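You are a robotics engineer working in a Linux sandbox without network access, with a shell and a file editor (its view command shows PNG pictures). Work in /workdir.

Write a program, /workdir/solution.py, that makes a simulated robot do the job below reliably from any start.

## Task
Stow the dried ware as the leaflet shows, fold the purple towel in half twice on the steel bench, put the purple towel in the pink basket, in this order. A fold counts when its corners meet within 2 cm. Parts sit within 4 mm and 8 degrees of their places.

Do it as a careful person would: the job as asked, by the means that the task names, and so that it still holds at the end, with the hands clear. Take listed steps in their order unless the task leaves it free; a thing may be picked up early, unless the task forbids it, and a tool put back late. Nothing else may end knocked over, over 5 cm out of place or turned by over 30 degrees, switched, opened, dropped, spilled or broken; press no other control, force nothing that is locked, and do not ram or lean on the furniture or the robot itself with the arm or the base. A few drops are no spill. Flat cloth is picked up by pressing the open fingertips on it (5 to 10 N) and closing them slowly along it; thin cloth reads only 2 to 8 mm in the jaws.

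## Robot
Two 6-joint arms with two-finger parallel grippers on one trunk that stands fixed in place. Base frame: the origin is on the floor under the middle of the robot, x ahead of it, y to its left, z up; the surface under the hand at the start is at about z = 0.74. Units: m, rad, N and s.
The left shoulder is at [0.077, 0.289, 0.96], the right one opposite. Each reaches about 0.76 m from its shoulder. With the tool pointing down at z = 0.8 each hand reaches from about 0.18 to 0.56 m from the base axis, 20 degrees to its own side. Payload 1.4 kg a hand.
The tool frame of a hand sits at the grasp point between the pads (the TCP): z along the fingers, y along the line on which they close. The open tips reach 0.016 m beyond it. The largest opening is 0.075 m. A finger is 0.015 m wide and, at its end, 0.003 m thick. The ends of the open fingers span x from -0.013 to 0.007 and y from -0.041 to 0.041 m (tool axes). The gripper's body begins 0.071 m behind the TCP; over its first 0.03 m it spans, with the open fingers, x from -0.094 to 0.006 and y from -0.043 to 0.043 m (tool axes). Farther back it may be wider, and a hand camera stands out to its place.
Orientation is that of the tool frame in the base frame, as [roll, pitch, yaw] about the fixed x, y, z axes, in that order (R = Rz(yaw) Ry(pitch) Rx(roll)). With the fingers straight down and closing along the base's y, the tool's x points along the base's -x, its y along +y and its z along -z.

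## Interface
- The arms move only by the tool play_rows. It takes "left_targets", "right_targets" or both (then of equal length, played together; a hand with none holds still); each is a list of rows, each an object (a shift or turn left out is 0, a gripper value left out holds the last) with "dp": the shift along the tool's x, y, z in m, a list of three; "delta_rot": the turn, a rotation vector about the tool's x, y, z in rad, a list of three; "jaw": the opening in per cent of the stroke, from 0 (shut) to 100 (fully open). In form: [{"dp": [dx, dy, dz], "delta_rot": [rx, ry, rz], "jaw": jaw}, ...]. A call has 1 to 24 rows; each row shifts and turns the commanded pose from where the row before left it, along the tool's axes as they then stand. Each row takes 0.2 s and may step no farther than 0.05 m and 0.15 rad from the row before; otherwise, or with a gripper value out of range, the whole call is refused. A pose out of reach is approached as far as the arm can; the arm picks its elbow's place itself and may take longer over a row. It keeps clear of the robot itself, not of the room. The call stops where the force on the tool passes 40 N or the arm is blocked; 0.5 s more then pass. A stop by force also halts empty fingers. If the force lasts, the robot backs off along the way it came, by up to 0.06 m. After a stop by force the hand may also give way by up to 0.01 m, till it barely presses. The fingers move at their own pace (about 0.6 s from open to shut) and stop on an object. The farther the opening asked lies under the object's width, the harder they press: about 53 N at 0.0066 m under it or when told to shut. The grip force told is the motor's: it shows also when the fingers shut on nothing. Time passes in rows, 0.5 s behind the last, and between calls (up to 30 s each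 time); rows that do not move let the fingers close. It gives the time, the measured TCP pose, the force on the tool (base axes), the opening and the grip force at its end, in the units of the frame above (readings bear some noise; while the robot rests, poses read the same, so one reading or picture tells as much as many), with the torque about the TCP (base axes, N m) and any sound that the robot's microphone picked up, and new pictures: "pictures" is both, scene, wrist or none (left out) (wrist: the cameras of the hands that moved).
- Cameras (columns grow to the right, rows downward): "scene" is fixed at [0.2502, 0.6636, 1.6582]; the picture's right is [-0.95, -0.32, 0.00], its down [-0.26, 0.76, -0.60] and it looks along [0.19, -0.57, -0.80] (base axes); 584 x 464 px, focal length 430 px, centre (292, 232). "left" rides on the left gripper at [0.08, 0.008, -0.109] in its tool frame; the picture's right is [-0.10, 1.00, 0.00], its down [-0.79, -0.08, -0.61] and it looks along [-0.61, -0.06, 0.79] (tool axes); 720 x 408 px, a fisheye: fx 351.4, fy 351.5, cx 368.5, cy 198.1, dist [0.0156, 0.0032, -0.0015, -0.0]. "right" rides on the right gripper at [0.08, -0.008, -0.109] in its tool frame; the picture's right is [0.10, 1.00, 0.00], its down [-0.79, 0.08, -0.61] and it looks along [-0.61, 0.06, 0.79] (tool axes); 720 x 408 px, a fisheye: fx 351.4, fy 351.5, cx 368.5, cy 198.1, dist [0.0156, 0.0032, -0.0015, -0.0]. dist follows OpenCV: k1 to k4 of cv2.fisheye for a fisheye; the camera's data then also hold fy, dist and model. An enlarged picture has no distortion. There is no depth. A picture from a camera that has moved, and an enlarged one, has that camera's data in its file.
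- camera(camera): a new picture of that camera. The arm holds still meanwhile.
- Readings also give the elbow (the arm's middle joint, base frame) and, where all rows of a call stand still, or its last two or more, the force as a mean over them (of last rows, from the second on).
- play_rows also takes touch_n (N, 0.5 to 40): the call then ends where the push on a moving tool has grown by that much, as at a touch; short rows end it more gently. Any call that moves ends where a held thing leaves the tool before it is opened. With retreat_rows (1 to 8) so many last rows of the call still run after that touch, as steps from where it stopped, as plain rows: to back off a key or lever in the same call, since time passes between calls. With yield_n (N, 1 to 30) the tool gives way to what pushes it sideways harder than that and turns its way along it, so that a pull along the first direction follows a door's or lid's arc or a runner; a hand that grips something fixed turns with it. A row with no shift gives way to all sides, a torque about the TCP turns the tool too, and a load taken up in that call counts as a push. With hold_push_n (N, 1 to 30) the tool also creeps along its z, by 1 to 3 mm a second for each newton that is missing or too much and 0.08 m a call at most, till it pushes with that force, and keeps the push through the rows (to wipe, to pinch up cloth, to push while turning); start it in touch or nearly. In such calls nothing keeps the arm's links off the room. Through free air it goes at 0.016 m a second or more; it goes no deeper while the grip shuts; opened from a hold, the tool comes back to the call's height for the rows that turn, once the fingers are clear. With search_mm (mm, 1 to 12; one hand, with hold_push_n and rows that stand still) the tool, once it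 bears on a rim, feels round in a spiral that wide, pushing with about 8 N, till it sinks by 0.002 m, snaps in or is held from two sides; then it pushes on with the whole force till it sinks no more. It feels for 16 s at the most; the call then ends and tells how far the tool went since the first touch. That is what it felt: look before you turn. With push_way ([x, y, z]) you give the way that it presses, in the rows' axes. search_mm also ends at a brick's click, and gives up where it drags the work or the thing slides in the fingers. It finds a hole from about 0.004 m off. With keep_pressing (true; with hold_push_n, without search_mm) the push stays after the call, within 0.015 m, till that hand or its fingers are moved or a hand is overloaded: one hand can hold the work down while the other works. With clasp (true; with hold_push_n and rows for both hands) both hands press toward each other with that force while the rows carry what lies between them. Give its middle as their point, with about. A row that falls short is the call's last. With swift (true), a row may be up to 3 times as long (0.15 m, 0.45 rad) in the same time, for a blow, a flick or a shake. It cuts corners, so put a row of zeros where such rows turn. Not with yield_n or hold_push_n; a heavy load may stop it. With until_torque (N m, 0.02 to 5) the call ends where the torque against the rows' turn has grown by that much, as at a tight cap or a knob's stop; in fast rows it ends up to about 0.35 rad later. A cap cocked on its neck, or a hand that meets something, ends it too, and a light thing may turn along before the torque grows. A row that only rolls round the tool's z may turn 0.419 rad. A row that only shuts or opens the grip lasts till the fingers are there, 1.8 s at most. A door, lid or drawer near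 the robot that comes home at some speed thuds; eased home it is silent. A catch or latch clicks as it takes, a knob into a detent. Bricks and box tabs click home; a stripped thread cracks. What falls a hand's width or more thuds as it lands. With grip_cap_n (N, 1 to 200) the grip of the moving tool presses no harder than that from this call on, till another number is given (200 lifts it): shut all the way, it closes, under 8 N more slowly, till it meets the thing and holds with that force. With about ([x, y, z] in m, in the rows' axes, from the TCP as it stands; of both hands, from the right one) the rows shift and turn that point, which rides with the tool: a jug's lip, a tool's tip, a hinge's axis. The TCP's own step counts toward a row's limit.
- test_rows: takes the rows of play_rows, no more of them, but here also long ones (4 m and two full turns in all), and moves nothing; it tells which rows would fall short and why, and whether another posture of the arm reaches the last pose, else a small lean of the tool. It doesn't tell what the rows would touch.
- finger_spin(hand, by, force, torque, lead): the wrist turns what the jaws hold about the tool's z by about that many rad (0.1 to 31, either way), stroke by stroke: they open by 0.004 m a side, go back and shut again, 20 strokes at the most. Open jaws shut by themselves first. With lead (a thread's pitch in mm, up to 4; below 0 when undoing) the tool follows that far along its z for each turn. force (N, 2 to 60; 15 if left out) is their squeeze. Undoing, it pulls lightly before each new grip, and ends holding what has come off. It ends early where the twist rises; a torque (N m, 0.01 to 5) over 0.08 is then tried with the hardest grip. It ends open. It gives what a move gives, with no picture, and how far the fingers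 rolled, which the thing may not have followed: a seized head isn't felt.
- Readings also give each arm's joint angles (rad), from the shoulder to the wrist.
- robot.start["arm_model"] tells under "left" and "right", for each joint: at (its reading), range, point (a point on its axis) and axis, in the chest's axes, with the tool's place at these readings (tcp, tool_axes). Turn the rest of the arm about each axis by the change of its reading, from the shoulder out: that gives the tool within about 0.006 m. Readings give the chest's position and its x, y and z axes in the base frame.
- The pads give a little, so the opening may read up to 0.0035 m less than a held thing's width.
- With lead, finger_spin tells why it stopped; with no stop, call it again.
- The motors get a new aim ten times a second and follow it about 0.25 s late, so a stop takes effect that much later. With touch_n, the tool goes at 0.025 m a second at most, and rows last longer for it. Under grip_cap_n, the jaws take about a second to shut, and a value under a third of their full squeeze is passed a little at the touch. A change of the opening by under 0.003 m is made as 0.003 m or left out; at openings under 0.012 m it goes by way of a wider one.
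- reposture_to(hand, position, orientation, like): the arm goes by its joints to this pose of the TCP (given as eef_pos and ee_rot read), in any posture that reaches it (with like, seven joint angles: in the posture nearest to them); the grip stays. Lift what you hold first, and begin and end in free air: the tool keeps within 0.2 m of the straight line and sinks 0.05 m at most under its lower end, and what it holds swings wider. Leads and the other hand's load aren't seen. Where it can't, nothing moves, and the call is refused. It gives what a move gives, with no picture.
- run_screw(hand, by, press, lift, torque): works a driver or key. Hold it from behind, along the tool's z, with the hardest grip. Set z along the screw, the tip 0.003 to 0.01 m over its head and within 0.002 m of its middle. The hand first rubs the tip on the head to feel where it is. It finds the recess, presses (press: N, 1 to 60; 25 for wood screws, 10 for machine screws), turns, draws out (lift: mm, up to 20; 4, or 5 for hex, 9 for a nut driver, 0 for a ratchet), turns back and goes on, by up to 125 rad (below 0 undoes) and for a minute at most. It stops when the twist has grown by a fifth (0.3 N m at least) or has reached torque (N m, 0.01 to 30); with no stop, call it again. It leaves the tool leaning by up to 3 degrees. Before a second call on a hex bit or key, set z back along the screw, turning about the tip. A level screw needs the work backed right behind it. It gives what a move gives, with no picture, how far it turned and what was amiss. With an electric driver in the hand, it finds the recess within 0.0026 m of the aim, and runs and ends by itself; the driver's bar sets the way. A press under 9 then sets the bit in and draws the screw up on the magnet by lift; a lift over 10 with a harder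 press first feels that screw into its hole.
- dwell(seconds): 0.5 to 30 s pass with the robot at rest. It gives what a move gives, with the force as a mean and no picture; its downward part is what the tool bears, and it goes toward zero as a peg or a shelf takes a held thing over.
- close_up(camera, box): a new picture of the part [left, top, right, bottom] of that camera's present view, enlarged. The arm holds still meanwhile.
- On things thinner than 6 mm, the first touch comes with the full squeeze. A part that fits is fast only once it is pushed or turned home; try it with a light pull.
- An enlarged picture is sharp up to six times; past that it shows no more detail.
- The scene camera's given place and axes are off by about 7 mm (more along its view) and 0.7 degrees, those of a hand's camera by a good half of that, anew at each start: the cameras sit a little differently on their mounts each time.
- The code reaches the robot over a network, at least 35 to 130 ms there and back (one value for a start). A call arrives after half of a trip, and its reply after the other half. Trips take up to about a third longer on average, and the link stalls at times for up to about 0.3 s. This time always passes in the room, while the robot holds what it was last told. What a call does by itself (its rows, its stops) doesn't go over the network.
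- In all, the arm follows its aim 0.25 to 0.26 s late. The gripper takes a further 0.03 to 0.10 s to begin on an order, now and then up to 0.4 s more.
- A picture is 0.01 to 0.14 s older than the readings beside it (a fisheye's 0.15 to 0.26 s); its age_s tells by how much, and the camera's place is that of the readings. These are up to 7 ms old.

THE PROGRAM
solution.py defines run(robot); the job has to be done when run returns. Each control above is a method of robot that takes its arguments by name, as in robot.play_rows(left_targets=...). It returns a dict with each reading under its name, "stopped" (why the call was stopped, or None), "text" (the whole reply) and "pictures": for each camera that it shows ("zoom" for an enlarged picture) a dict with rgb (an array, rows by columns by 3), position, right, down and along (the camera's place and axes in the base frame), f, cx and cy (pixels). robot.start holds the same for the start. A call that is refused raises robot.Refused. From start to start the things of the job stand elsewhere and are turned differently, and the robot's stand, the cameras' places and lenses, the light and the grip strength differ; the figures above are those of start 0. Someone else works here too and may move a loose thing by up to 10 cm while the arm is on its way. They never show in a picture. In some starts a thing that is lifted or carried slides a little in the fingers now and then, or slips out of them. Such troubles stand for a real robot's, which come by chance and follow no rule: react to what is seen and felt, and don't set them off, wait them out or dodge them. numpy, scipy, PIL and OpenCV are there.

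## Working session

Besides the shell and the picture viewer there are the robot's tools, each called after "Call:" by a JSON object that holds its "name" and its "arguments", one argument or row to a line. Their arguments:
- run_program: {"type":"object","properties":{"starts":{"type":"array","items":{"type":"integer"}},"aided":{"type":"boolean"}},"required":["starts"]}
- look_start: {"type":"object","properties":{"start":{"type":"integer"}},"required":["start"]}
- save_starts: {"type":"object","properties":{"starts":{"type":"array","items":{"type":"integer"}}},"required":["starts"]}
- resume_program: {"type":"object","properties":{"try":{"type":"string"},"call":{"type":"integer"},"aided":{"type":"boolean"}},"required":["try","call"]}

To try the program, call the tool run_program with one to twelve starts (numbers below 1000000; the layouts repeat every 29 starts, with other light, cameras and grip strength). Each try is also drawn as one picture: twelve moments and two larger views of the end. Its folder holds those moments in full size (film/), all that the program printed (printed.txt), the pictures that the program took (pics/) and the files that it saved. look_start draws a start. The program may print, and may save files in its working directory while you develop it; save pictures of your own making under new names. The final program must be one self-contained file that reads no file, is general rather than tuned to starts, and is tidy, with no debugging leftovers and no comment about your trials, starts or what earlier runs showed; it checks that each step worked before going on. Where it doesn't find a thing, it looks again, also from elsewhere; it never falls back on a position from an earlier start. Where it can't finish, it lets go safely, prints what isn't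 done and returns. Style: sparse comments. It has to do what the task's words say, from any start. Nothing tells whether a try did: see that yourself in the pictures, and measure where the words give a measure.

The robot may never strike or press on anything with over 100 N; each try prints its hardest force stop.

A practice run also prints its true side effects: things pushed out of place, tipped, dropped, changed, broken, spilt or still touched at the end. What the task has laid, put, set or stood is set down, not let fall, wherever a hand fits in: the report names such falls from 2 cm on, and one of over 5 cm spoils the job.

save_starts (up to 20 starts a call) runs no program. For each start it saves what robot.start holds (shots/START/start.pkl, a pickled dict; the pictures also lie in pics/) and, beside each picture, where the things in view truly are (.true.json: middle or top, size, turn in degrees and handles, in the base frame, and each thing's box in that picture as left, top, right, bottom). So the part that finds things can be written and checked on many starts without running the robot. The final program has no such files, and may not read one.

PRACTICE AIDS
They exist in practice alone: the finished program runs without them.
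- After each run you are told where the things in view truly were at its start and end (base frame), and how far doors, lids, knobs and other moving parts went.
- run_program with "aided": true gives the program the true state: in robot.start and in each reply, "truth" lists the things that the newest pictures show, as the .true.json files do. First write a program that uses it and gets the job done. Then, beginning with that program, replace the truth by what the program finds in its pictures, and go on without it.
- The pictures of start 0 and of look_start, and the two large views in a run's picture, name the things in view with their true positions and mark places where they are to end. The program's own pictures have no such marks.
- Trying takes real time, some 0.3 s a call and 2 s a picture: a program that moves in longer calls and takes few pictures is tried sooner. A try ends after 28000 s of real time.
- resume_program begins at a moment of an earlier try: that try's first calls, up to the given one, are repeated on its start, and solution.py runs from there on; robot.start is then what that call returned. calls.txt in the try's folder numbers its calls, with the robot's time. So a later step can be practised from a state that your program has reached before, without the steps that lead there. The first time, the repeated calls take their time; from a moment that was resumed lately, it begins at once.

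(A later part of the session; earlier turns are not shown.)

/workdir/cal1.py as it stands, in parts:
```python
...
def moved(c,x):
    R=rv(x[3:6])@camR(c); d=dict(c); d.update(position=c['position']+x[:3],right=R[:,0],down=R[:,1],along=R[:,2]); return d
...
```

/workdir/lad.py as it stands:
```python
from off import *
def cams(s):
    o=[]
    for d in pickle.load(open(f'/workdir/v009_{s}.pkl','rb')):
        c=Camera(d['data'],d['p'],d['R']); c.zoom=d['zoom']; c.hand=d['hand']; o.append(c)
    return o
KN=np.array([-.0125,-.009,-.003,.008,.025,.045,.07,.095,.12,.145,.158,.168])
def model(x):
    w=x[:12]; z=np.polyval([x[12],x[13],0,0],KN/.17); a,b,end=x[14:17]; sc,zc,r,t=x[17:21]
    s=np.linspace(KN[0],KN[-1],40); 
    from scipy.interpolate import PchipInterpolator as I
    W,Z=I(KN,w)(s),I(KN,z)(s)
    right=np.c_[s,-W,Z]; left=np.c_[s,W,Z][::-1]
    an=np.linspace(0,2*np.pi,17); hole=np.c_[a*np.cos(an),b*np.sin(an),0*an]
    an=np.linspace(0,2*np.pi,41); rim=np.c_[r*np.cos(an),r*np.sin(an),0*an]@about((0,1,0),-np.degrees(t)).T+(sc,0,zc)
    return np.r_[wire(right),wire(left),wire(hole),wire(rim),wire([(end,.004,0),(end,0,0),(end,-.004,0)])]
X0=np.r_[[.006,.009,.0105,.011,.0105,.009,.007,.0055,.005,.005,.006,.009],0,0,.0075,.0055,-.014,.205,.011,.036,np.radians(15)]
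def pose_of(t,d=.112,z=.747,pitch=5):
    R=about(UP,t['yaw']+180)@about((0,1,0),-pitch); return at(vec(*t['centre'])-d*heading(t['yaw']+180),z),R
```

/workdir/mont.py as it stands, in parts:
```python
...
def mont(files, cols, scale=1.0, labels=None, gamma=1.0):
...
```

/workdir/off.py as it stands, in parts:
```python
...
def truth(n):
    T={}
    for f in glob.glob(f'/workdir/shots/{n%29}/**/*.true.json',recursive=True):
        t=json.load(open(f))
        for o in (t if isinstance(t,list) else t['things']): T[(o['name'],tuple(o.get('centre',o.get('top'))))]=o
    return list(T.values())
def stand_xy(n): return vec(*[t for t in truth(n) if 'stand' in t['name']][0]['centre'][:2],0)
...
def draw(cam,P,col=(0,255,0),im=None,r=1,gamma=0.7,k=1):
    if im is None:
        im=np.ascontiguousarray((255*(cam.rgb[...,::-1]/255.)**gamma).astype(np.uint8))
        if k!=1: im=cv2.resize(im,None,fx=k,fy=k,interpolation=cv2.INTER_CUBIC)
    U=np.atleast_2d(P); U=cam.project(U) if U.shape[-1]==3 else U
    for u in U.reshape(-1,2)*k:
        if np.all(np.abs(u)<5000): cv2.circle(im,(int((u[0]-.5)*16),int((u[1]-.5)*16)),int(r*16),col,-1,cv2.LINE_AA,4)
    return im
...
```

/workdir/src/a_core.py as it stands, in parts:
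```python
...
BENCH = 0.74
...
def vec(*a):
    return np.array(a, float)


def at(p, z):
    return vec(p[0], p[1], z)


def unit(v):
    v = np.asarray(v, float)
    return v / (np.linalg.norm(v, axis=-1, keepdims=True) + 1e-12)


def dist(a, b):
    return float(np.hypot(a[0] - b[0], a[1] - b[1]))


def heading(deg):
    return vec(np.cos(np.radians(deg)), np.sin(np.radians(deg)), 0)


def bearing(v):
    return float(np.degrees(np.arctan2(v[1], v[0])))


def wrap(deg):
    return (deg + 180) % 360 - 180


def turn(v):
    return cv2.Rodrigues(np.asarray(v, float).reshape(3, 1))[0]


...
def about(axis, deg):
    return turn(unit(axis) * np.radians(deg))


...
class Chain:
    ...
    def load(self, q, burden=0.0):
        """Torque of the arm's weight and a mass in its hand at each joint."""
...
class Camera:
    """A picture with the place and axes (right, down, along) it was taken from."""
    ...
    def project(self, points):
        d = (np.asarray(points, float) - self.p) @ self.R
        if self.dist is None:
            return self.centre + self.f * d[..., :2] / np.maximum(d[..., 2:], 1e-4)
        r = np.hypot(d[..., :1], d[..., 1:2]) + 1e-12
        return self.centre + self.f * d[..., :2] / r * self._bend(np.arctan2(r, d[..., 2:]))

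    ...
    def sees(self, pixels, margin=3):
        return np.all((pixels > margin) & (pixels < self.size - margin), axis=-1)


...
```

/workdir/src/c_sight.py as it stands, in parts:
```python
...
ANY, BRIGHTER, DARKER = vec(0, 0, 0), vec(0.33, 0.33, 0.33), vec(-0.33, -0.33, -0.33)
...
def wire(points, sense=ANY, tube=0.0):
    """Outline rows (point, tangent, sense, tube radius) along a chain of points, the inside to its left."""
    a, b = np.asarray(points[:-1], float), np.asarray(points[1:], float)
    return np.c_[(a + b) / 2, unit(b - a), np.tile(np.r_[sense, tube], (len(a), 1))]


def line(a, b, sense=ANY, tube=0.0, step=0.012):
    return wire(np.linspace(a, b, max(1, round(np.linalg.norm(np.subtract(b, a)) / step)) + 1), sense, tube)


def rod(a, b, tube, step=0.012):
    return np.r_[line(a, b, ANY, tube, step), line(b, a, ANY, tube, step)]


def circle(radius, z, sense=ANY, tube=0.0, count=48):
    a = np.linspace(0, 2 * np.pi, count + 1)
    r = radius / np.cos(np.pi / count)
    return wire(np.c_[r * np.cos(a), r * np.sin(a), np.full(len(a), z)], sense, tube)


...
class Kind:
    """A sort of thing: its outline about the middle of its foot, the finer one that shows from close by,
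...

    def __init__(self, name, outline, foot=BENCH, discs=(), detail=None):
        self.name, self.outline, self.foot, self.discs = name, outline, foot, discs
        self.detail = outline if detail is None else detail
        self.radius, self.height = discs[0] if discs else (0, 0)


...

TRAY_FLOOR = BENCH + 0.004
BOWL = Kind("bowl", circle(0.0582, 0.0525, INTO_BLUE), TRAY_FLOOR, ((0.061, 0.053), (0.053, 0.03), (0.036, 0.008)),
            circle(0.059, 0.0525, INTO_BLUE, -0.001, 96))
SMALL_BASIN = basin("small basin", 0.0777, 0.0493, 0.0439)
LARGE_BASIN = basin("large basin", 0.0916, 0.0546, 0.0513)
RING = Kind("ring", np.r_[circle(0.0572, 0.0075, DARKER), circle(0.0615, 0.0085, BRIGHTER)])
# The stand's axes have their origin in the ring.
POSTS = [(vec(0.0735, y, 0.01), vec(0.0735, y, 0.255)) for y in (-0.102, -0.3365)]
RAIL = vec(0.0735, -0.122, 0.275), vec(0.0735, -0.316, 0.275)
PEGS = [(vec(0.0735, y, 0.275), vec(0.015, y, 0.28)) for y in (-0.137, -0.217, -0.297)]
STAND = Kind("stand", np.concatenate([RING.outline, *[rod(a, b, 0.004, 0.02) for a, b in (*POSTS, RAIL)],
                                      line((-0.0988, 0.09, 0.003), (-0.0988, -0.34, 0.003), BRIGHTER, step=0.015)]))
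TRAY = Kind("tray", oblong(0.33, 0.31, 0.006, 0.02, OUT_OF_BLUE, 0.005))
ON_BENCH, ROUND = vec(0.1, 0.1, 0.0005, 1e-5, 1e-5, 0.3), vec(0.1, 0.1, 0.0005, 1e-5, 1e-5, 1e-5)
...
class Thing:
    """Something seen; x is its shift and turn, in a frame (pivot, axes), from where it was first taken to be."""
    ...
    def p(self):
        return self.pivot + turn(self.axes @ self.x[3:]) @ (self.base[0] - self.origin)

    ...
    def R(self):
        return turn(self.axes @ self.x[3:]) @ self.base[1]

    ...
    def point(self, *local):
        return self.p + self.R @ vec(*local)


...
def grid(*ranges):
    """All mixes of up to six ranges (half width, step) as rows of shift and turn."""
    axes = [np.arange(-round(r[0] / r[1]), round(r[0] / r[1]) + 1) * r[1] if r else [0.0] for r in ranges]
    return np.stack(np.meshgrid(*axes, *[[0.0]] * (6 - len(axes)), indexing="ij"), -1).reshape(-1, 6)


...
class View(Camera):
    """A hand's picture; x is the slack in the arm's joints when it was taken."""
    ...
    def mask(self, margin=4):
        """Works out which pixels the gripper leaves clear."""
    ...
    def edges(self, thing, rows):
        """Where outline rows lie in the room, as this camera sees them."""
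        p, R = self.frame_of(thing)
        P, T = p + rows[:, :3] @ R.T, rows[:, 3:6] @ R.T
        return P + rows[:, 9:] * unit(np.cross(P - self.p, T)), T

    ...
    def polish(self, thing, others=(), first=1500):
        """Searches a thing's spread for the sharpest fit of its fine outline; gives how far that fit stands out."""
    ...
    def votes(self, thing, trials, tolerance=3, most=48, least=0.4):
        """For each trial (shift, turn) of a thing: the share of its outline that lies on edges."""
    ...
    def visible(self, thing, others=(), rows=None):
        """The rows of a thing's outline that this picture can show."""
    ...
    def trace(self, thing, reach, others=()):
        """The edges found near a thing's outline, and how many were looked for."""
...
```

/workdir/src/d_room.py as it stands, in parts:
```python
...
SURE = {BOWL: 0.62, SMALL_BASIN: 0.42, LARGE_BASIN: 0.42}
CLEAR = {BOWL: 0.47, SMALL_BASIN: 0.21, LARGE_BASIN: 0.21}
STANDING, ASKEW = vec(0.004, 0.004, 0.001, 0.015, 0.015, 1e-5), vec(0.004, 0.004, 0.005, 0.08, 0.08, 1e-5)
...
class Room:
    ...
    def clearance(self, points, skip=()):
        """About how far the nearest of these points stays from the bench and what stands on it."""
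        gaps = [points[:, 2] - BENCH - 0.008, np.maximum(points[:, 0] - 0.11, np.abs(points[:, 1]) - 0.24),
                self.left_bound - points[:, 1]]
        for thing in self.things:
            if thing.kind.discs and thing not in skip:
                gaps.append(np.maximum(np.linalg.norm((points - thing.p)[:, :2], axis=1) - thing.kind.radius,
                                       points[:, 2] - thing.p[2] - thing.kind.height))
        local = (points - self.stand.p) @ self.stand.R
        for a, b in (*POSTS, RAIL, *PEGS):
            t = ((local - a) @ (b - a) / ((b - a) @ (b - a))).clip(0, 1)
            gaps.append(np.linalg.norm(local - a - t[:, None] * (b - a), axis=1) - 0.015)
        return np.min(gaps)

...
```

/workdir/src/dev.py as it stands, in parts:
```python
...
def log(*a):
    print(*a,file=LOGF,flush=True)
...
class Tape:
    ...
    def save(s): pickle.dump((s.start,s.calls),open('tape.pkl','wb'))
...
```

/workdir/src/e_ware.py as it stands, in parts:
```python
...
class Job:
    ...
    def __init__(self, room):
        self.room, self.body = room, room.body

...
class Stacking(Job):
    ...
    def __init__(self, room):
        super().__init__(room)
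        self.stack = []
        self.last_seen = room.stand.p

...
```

View /workdir/v/a.png

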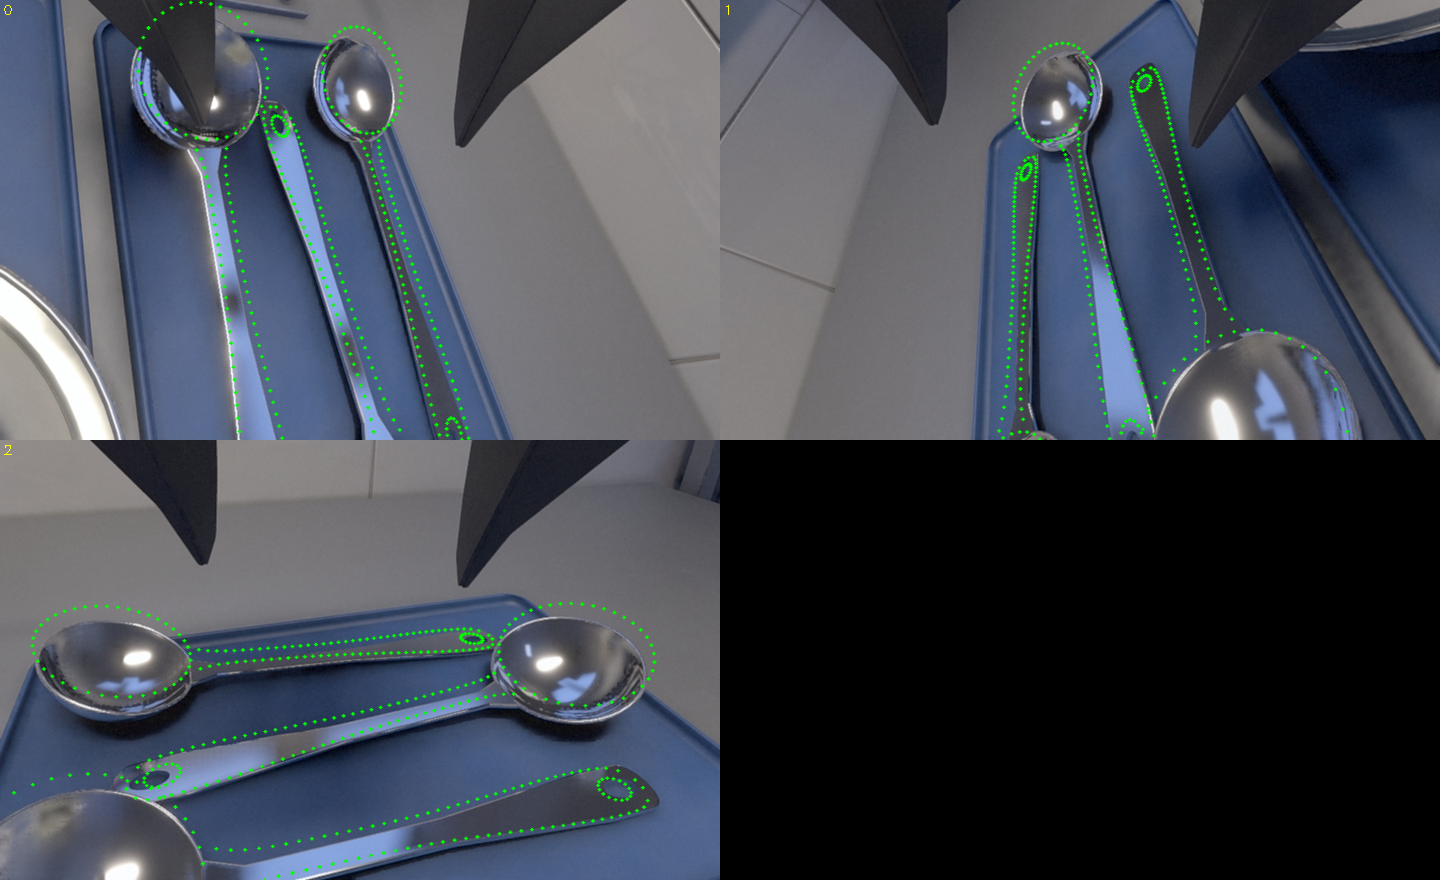

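```bash
cd /workdir && cat >> lad.py <<'E'
def views(s,idx):
    o=[]
    for i,d in enumerate(pickle.load(open(f'/workdir/v009_{s}.pkl','rb'))):
        if i not in idx: continue
        v=View.__new__(View); Camera.__init__(v,d['data'],d['p'],d['R']); v.zoom=d['zoom']; v.hand=d['hand']; v.gap=.075; v.grain=1; v.maps={}; v.marks={}
        v.image=cv2.GaussianBlur(v.rgb.astype(np.float32),(0,0),.7); v.mask(); o.append(v)
    return o
E
cat > t22.py <<'E'
from lad import *
D=[(views(s,i),[t for t in truth(s) if 'ladle' in t['name']]) for s,i in ((0,(42,44,46)),(1,(41,43,45)),(3,(41,43)),(21,(42,44)))]
VV=[(v,T) for V,T in D for v in V]; base=[(v.p.copy(),v.R.copy()) for v,_ in VV]
x=np.r_[X0,.113,.7465,2.6,np.zeros(6*len(VV))]; x0=x.copy()
sp=np.r_[[.002]*12,.002,.002,.002,.002,.002,.004,.004,.002,.1,.004,.002,2,np.tile([.001]*3+[.004]*3,len(VV))]
def setup(x):
    rows=model(x[:21]); out=[]
    for k,(v,T) in enumerate(VV):
        d=x[24+6*k:30+6*k]; v.p=base[k][0]+d[:3]; v.R=turn(d[3:])@base[k][1]
        for t in T: out.append((v,Thing(Kind('l',rows),*pose_of(t,*x[21:24]))))
    return rows,out
for reach in (7,5,4,3,2,2,1.5):
    rows,P=setup(x); M=[]
    for v,th in P:
        th.outline=np.c_[rows]; m,c=v.trace(th,reach)
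        idx=[int(np.argmin(np.abs(rows[:,:3]-r[:3]).sum(1))) for r in m[0]]; M.append((idx,m[1],m[2]))
    def f(y):
        rows,P=setup(x0+y*sp); r=[((v.project(th.p+rows[i,:3]@th.R.T)-u)*n).sum(1)/(.35*reach) for (v,th),(i,u,n) in zip(P,M) if len(i)]
        return np.r_[np.concatenate(r),y*.999]
    s=least_squares(f,(x-x0)/sp,loss='cauchy',max_nfev=6); x=x0+s.x*sp; print(reach,np.median(np.abs(s.fun))*.35*reach,x[12:24])
print('w',x[:12]); np.save('ladle.npy',x[:24])
rows,P=setup(x); ims=[]
for k in (0,1,2,5):
    im=None
    for v,th in P[3*k:3*k+3]: im=draw(v,th.p+rows[:,:3]@th.R.T,im=im,r=.8)
    ims.append(im[::-1,::-1][280:])
cv2.imwrite('v/a.png',mont(ims,2,1))
E
time python3 t22.py
```

```text
7 0.6784914360070617 [ 0.0004  0.0004  0.0071  0.0042 -0.0146  0.2071  0.0117  0.036   0.2946  0.116   0.7462  2.5012]
5 0.5621620644590524 [ 0.0004  0.0009  0.0076  0.0043 -0.0144  0.2069  0.0118  0.0361  0.3174  0.1164  0.7468  2.3201]
4 0.48984585868464675 [-0.0013  0.0036  0.0077  0.0043 -0.0144  0.2065  0.013   0.0361  0.3308  0.1163  0.7472  1.9571]
3 0.45274732505799176 [-0.0025  0.0053  0.0078  0.0043 -0.0142  0.2064  0.0138  0.0361  0.3393  0.1163  0.7474  1.7042]
2 0.4062394651669114 [-0.0034  0.0067  0.0079  0.0044 -0.0141  0.2064  0.0144  0.0361  0.3427  0.1163  0.7477  1.5142]
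2 0.4104949977035407 [-0.0037  0.0072  0.0079  0.0044 -0.014   0.2065  0.0146  0.0361  0.3449  0.1164  0.7476  1.4571]
1.5 0.3638900647429952 [-0.0035  0.0068  0.0079  0.0044 -0.0141  0.2067  0.0144  0.0361  0.3422  0.1164  0.7474  1.5108]
w [0.0082 0.0105 0.0107 0.0109 0.0104 0.0091 0.007  0.0057 0.0057 0.0055 0.0054 0.0084]
real	0m13.323s
user	0m17.253s
sys	0m0.220s
```

View /workdir/v/a.png

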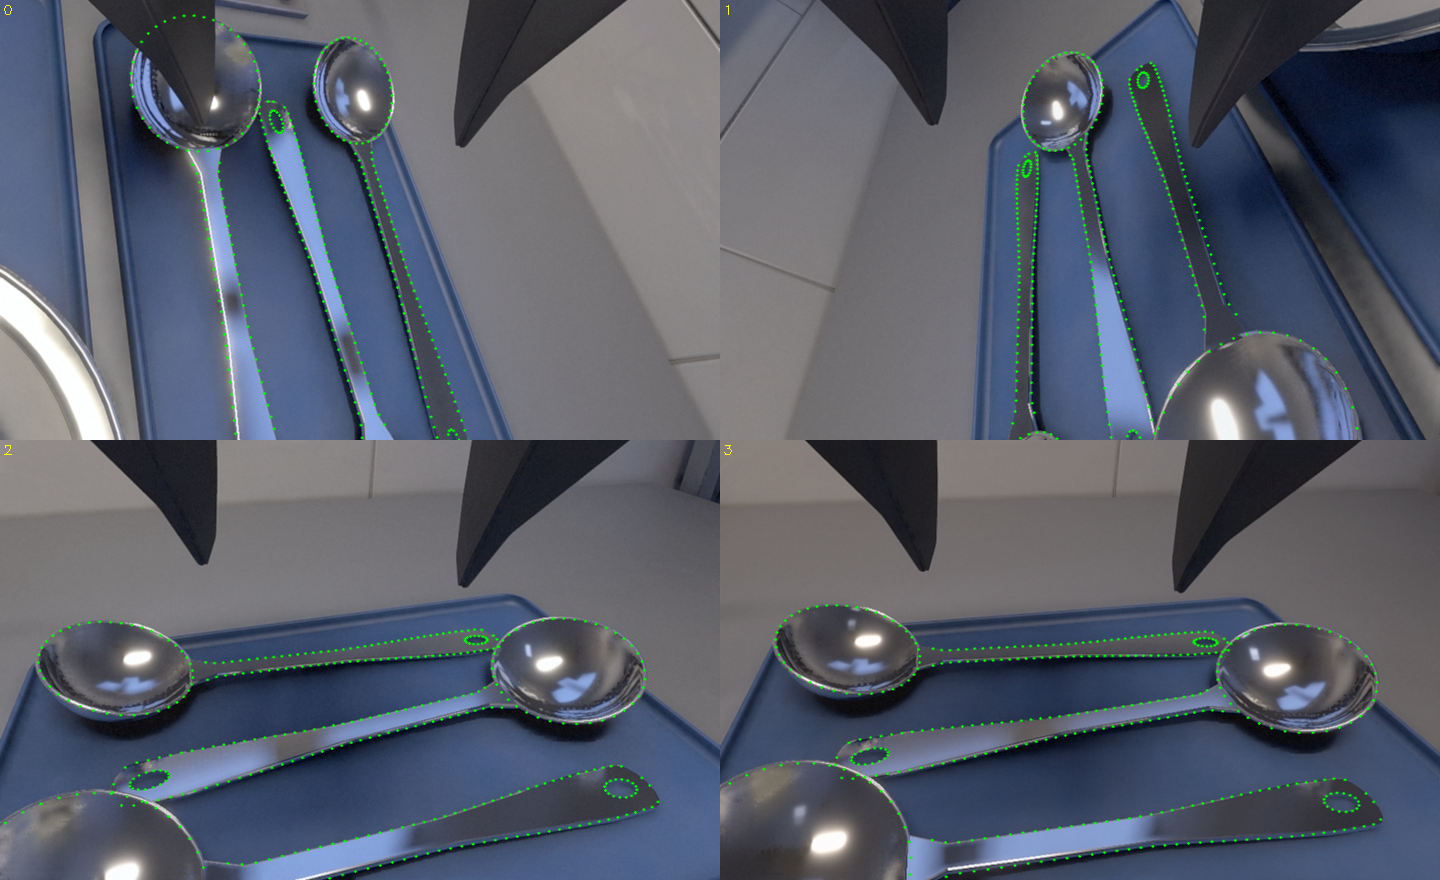

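```bash
cd /workdir
python3 - <<'E'
from lad import *
ims=[]
for s in (0,1):
    C=cams(s); S=stand_xy(s); st=Thing(STAND,S+(0,.1242,.74))
    idx=[i for i,c in enumerate(C) if c.zoom>1.1 and c.R[2,2]>-.35]
    print(s,idx,[ (C[i].p-S).round(2) for i in idx],[round(C[i].zoom,1) for i in idx])
    for i in idx[:3]:
        P=np.concatenate([np.linspace(a,b,3) for a,b in (*PEGS,RAIL,*POSTS)])+st.p
        ims.append(cv2.resize(draw(C[i],P,r=1.5)[::-1,::-1],(500,500),interpolation=cv2.INTER_AREA))
cv2.imwrite('v/a.png',mont(ims,3,1))
E
```

```text
0 [30, 32, 34, 36, 38, 40] [array([-0.19, -0.13,  0.91]), array([-0.2 , -0.03,  0.99]), array([-0.17, -0.2 ,  1.01]), array([-0.2 , -0.26,  1.03]), array([-0.23, -0.01,  1.03]), array([-0.16, -0.13,  1.01])] [np.float64(2.0), np.float64(2.0), np.float64(2.0), np.float64(2.0), np.float64(2.0), np.float64(2.0)]
1 [29, 31, 33, 35, 37, 39] [array([-0.19, -0.15,  0.91]), array([-0.2 , -0.05,  0.98]), array([-0.16, -0.22,  1.01]), array([-0.18, -0.28,  1.03]), array([-0.23, -0.03,  1.03]), array([-0.15, -0.14,  1.01])] [np.float64(2.0), np.float64(2.0), np.float64(2.0), np.float64(2.0), np.float64(2.0), np.float64(2.0)]
```

View /workdir/v/a.png

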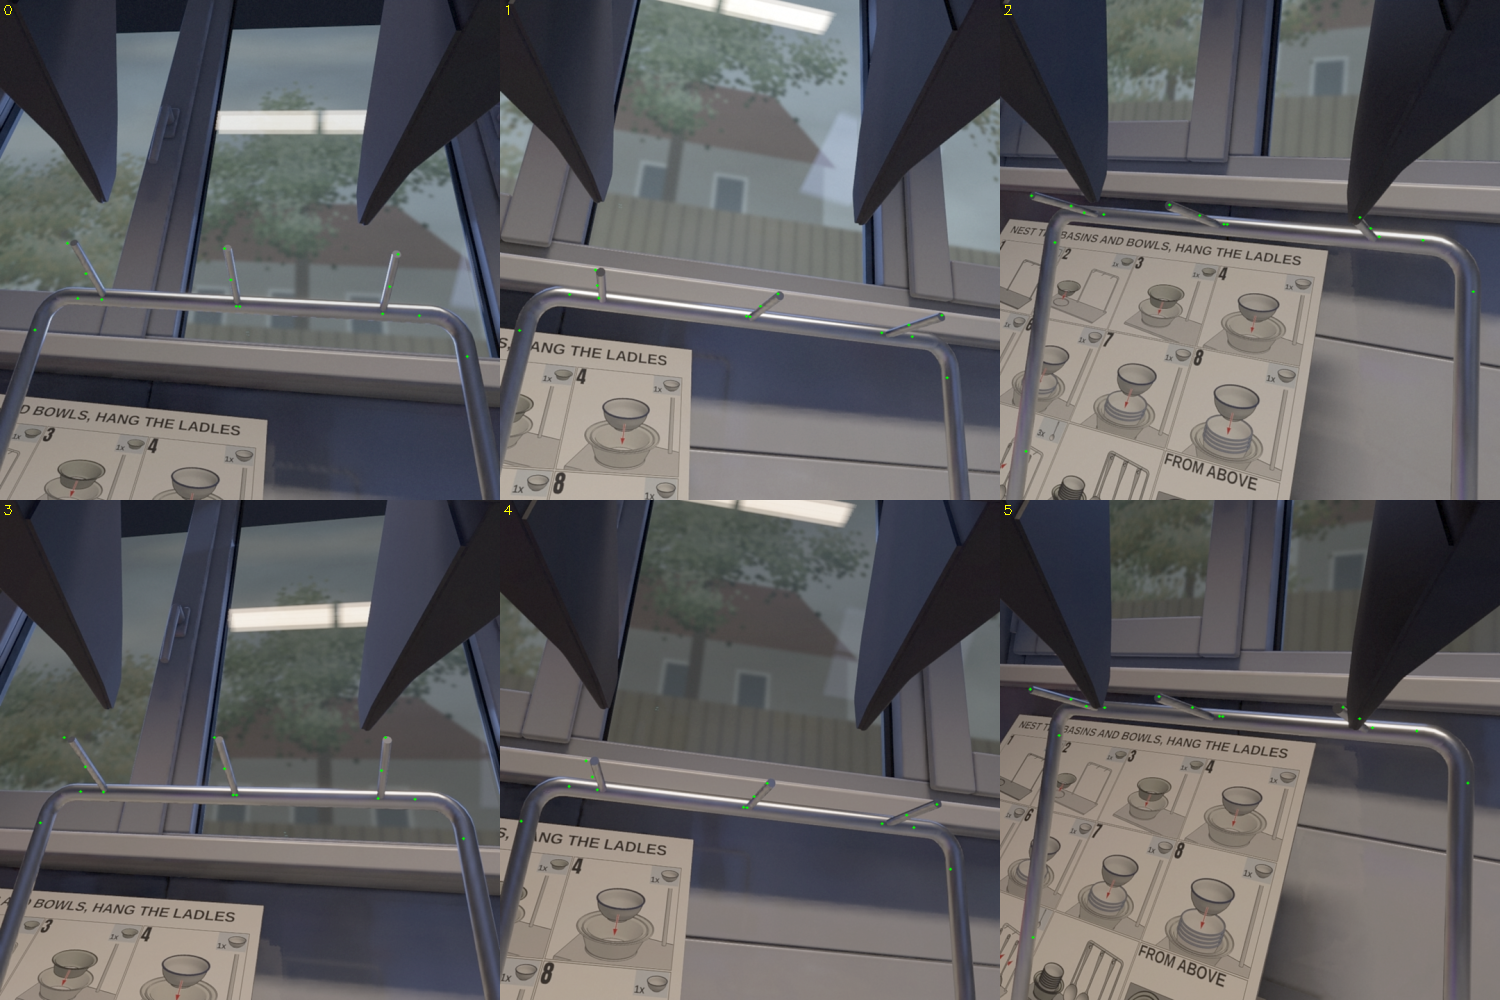

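```bash
cd /workdir && cat > t23.py <<'E'
from lad import *
VV=[]
for s in (0,1,3,21):
    C=cams(s); idx=[i for i,c in enumerate(C) if c.zoom>1.1 and c.R[2,2]>-.35]
    VV+=[(v,stand_xy(s)+(0,.1242,.74)) for v in views(s,idx+[i-1 for i in idx])]
base=[(v.p.copy(),v.R.copy()) for v,_ in VV]
def rack(x):
    X,Z,yl,yr,r,cr,y0,dy,tx,tz,pr,rz=x
    def rd(a,b,t,n): 
        P=np.linspace(a,b,n+1); return np.r_[wire(P,ANY,t),wire(P[::-1],ANY,t)]
    a=np.linspace(0,np.pi/2,4); o=[rd((X,y,.03),(X,y,Z-cr),r,14) for y in (yl,yr)]+[rd((X,yl-cr,Z),(X,yr+cr,Z),r,14)]
    for y,s in ((yl,1),(yr,-1)):
        P=np.c_[X+0*a,y-s*cr+s*cr*np.cos(a),Z-cr+cr*np.sin(a)]; o+=[wire(P,ANY,r),wire(P[::-1],ANY,r)]
    for k in range(3):
        y=y0-k*dy; A,B=vec(X,y,Z+rz),vec(tx,y,tz); d=unit(B-A); o.append(rd(A+.012*d,B,pr,7))
        n=np.cross(d,(0,1,0)); n*=np.sign(n[2]); 
        for _ in range(2): o.append(wire([B+pr*.9*n+(0,.001,0),B+pr*.9*n-(0,.001,0)]))
    return np.concatenate(o)
x=np.r_[.0735,.275,-.102,-.3365,.0045,.02,-.137,.08,.016,.28,.0023,0,np.zeros(6*len(VV))]; x0=x.copy()
sp=np.r_[.003,.003,.003,.003,.001,.005,.003,.002,.004,.003,.001,.002,np.tile([.001]*3+[.004]*3,len(VV))]
def setup(x):
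    rows=rack(x[:12]); out=[]
    for k,(v,S) in enumerate(VV):
        d=x[12+6*k:18+6*k]; v.p=base[k][0]+d[:3]; v.R=turn(d[3:])@base[k][1]
        out.append((v,Thing(Kind('l',rows),S)))
    return rows,out
for reach in (5,4,3,2,2,1.5,1.5):
    rows,P=setup(x); M=[]
    for v,th in P:
        m,c=v.trace(th,reach)
        idx=[int(np.argmin(np.abs(rows[:,:6]-r[:6]).sum(1))) for r in m[0]]; M.append((idx,m[1],m[2]))
    def f(y):
        rows,P=setup(x0+y*sp); r=[((v.project(v.edges(th,rows[i])[0])-u)*n).sum(1)/(.35*reach) for (v,th),(i,u,n) in zip(P,M) if len(i)]
        return np.r_[np.concatenate(r),y*.999]
    s=least_squares(f,(x-x0)/sp,loss='cauchy',max_nfev=4); x=x0+s.x*sp; print(reach,round(np.median(np.abs(s.fun))*.35*reach,2),x[:12])
rows,P=setup(x); ims=[]
for v,th in [p for p in P if p[0].zoom>1.1][:3]+[p for p in P if p[0].zoom>1.1][-3:]:
    ims.append(draw(v,v.edges(th,rows)[0],r=.8)[::-1,::-1][220:560])
cv2.imwrite('v/a.png',mont(ims,2,1))
E
time python3 t23.py
```

```text
5 0.81 [ 0.073   0.2745 -0.1029 -0.3366  0.0047  0.0167 -0.138   0.0794  0.0167  0.2803  0.002   0.0004]
4 0.57 [ 0.0729  0.2747 -0.1032 -0.3365  0.0047  0.0144 -0.1379  0.0794  0.0172  0.2807  0.002   0.0003]
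3 0.5 [ 0.0728  0.2747 -0.1034 -0.3364  0.0048  0.0139 -0.1381  0.0793  0.0171  0.2807  0.002   0.0002]
2 0.41 [ 0.0732  0.2749 -0.1031 -0.3365  0.0048  0.0139 -0.1379  0.0794  0.0175  0.2808  0.002   0.0002]
2 0.39 [ 0.0745  0.2755 -0.1021 -0.3365  0.0049  0.0139 -0.1372  0.0797  0.0184  0.2813  0.002   0.0001]
1.5 0.36 [ 0.0745  0.2755 -0.1022 -0.3365  0.0049  0.0139 -0.1373  0.0797  0.0184  0.2813  0.002   0.0001]
1.5 0.36 [ 0.0745  0.2756 -0.1022 -0.3365  0.0049  0.0139 -0.1373  0.0797  0.0185  0.2814  0.002   0.0001]
real	0m39.341s
user	0m43.679s
sys	0m0.584s
```

View /workdir/v/a.png

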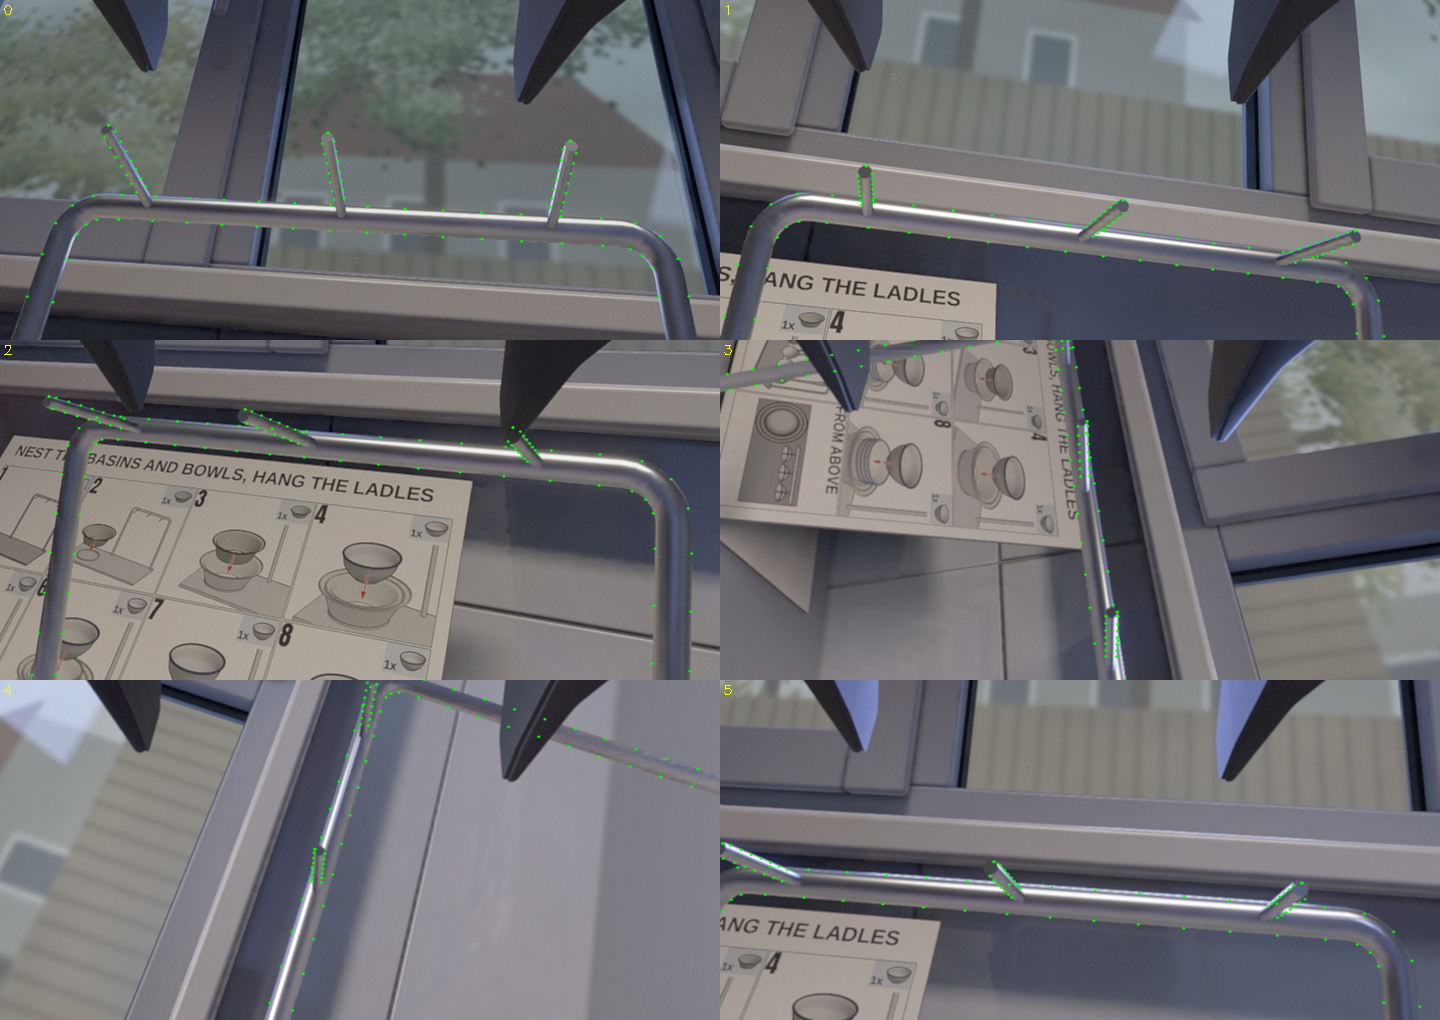

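```bash
cd /workdir && python3 - <<'E'
import re
s=open('src/c_sight.py').read()
s=s.replace('''    def __init__(self, name, outline, foot=BENCH, discs=(), detail=None):
        self.name, self.outline, self.foot, self.discs = name, outline, foot, discs
        self.detail = outline if detail is None else detail
        self.radius, self.height = discs[0] if discs else (0, 0)
''','''    def __init__(self, name, outline, foot=BENCH, discs=(), detail=None, size=(0, 0)):
        self.name, self.outline, self.foot, self.discs = name, outline, foot, discs
        self.detail = outline if detail is None else detail
        self.radius, self.height = discs[0] if discs else size
''')
a=s.index('POSTS = [');b=s.index('TRAY = Kind(')
s=s[:a]+'''POSTS = [(vec(0.075, y, 0.01), vec(0.075, y, 0.26)) for y in (-0.102, -0.337)]
RAIL = vec(0.075, -0.116, 0.275), vec(0.075, -0.323, 0.275)
PEGS = [(vec(0.075, y, 0.275), vec(0.019, y, 0.281)) for y in (-0.137, -0.217, -0.297)]
STAND = Kind("stand", np.concatenate([RING.outline, *[rod(a, b, 0.005, 0.018) for a, b in (*POSTS, RAIL)],
                                      *[rod(0.8 * a + 0.2 * b, b, 0.002, 0.007) for a, b in PEGS],
                                      line((-0.0988, 0.09, 0.003), (-0.0988, -0.34, 0.003), BRIGHTER, step=0.015)]))
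# A ladle's axes are those in which it lies, with the origin under its cup and x toward its hole.
CUP_AT, CUP_AXES, CUP_RADIUS = vec(0, 0, 0.0232), about((0, 1, 0), 20.5), 0.0361
HOLE, HANDLE_AXES = vec(0.2063, 0, 0.003), about((0, 1, 0), 2.7)
HANDLE = np.array([[-168, 82, 0], [-158, 52, 0], [-95, 54, 0], [-70, 68, 0], [-45, 89, 0], [-25, 102, 0], [-8, 107, 0],
                   [9, 104, 0], [12.7, 80, 0], [14.1, 30, 0]]) * (1e-3, 1e-4, 0)
CUP = Kind("cup", moved(circle(CUP_RADIUS, 0, count=32), CUP_AT, CUP_AXES))
LADLE = Kind("ladle", ladle_outline(0.012), TRAY_FLOOR, detail=ladle_outline(0.004), size=(0.037, 0.036))
'''+s[b:]
s=s.replace('''TRAY_FLOOR = BENCH + 0.004
''','''def moved(rows, p, R):
    return np.c_[p + rows[:, :3] @ R.T, rows[:, 3:6] @ R.T, rows[:, 6:]]


def ladle_outline(step):
    corners = np.r_[HANDLE * (1, -1, 1), HANDLE[::-1]]
    a = np.linspace(0, 2 * np.pi, round(0.08 / step) + 1)
    handle = [line(p, q, step=step) for p, q in zip(corners[:-1], corners[1:])]
    handle.append(wire(np.c_[0.008 * np.cos(a), 0.0046 * np.sin(a), 0 * a]))
    return np.r_[moved(np.concatenate(handle), HOLE, HANDLE_AXES), CUP.outline]


TRAY_FLOOR = BENCH + 0.004
''')
open('src/c_sight.py','w').write(s)
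s=open('src/d_room.py').read()
s=s.replace("if thing.kind.discs and thing not in skip:","if thing.kind.radius and thing not in skip:")
s=s.replace("CLEAR = {BOWL: 0.47, SMALL_BASIN: 0.21, LARGE_BASIN: 0.21}","CLEAR = {BOWL: 0.47, SMALL_BASIN: 0.21, LARGE_BASIN: 0.21, LADLE: 0.25}")
open('src/d_room.py','w').write(s)
E
cat > src/f_ladles.py <<'E'


LYING = vec(0.003, 0.003, 0.003, 0.04, 0.02, 0.02)


def middle_of(ladle):
    return ladle.point(0.09, 0, 0.01)


def lying(p, R, spread=LYING):
    return Thing(LADLE, p, R, spread, (p + 0.09 * R[:, 0], R))


def find_ladles(view, around, span, others=()):
    """The ladles that lie face up within span of a place: first their cups, then the way their handles point."""
    probe, found = Thing(CUP, at(around, TRAY_FLOOR)), []
    trials = grid((span, 0.005), (span, 0.005))
    trials = trials[view.sees(view.project(probe.p + CUP_AT + trials[:, :3]), -20)]
    trials = (trials[:, None] + np.arange(6)[:, None] * vec(0, 0, 0, 0, 0, np.pi / 3)).reshape(-1, 6)
    score = view.votes(probe, trials, 3, 32, 0.6) if len(trials) else vec(0)
    turns = grid((0.004, 0.004), (0.004, 0.004), None, None, None, (np.pi, 0.015))
    for _ in range(10):
        if score.max() < 0.35:
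            break
        cup = trials[score.argmax(), :3]
        score[np.linalg.norm(trials[:, :3] - cup, axis=1) < 0.015] = 0
        best = turns[view.votes(Thing(LADLE, probe.p + cup), turns, 3, 80, 0.7).argmax()]
        ladle = lying(probe.p + cup + best[:3], turn(best[3:]))
        found.append((view.polish(ladle, others) * min(1, len(view.visible(ladle, others)) / len(ladle.outline) / 0.7), ladle))
    found.sort(key=lambda f: -f[0])
    log('   ladles', np.round([f[0] for f in found], 2))
    found = [ladle for clear, ladle in found if clear > CLEAR[LADLE]]
    return [a for i, a in enumerate(found) if all(min(dist(a.p, b.p), 2 * dist(middle_of(a), middle_of(b))) > 0.05 for b in found[:i])]
E
cat > t24.py <<'E'
from lad import *
ims=[]
for s,idx in ((0,(9,41,43,45)),(1,(40,42,44)),(3,(40,42)),(21,(11,41,43))):
    S=stand_xy(s); T=[t for t in truth(s) if 'ladle' in t['name']]
    for v in views(s,idx):
        t0=time.process_time(); F=find_ladles(v,S+(0.03,-.42,0),.22)
        o=[]
        for l in F:
            t=min(T,key=lambda t:dist(t['centre'],middle_of(l))); c=vec(*t['centre'][:2],.744)-.09*heading(t['yaw'])
            o.append((np.round((l.p-c)*1e3,1).tolist(),round(wrap(bearing(l.R[:,0])-t['yaw']),1),round(l.tilt,1)))
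        print(s,round(time.process_time()-t0,1),o)
E
LOG=1 python3 t24.py
```

```text
   ladles [0.17 0.17 0.16 0.12 0.12 0.11 0.11 0.07 0.05 0.  ]
0 1.7 []
   ladles [0.37 0.33 0.33 0.31 0.28 0.22 0.12 0.12 0.09 0.08]
0 1.8 [([-1.5, -0.7, 1.2], 0.5, np.float64(1.0)), ([0.1, -0.8, -2.7], -0.6, np.float64(1.0))]
   ladles [0.38 0.37 0.37 0.37 0.18 0.12 0.12 0.11 0.1  0.09]
0 1.9 [([1.2, -1.8, -4.0], 0.5, np.float64(1.2))]
   ladles [0.39 0.35 0.32 0.31 0.14 0.12 0.11 0.11 0.07 0.07]
0 2.2 [([0.8, 0.4, -2.7], 1.0, np.float64(1.1)), ([-4.9, 0.4, 1.0], 1.2, np.float64(0.9))]
   ladles [0.4  0.39 0.3  0.3  0.24 0.22 0.14 0.11 0.06 0.04]
1 1.7 [([-0.3, -3.0, 1.5], -0.1, np.float64(2.0)), ([-0.0, -1.1, -2.0], -0.9, np.float64(1.1))]
   ladles [0.4  0.39 0.37 0.36 0.16 0.11 0.11 0.11 0.1  0.08]
1 1.7 [([0.1, 0.4, -2.3], -0.3, np.float64(0.4))]
   ladles [0.38 0.33 0.31 0.3  0.23 0.18 0.15 0.12 0.11 0.09]
1 2.0 [([5.6, 0.7, 0.6], 0.6, np.float64(0.3)), ([4.4, 0.8, -0.5], -0.2, np.float64(1.3)), ([0.7, 0.6, 2.4], 0.9, np.float64(0.7))]
   ladles [0.38 0.38 0.38 0.29 0.28 0.23 0.14 0.11 0.1  0.07]
3 1.8 [([-0.1, 5.0, -0.7], 0.4, np.float64(0.6)), ([0.8, -0.6, -1.7], 0.1, np.float64(0.4))]
   ladles [0.35 0.35 0.33 0.32 0.21 0.17 0.14 0.13 0.1  0.07]
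3 1.8 [([2.5, -1.0, -4.4], -0.6, np.float64(1.6))]
   ladles [0.09 0.08 0.08 0.07 0.06 0.05 0.05 0.04 0.04 0.03]
21 1.7 []
   ladles [0.35 0.35 0.35 0.31 0.3  0.27 0.26 0.25 0.25 0.13]
21 1.7 [([-0.3, 0.7, -0.4], -0.2, np.float64(0.4)), ([2.8, -0.4, -3.2], -2.5, np.float64(2.4))]
   ladles [0.34 0.34 0.33 0.27 0.24 0.14 0.12 0.12 0.11 0.11]
21 1.7 [([-2.7, 1.8, 0.6], -0.6, np.float64(1.0))]
```

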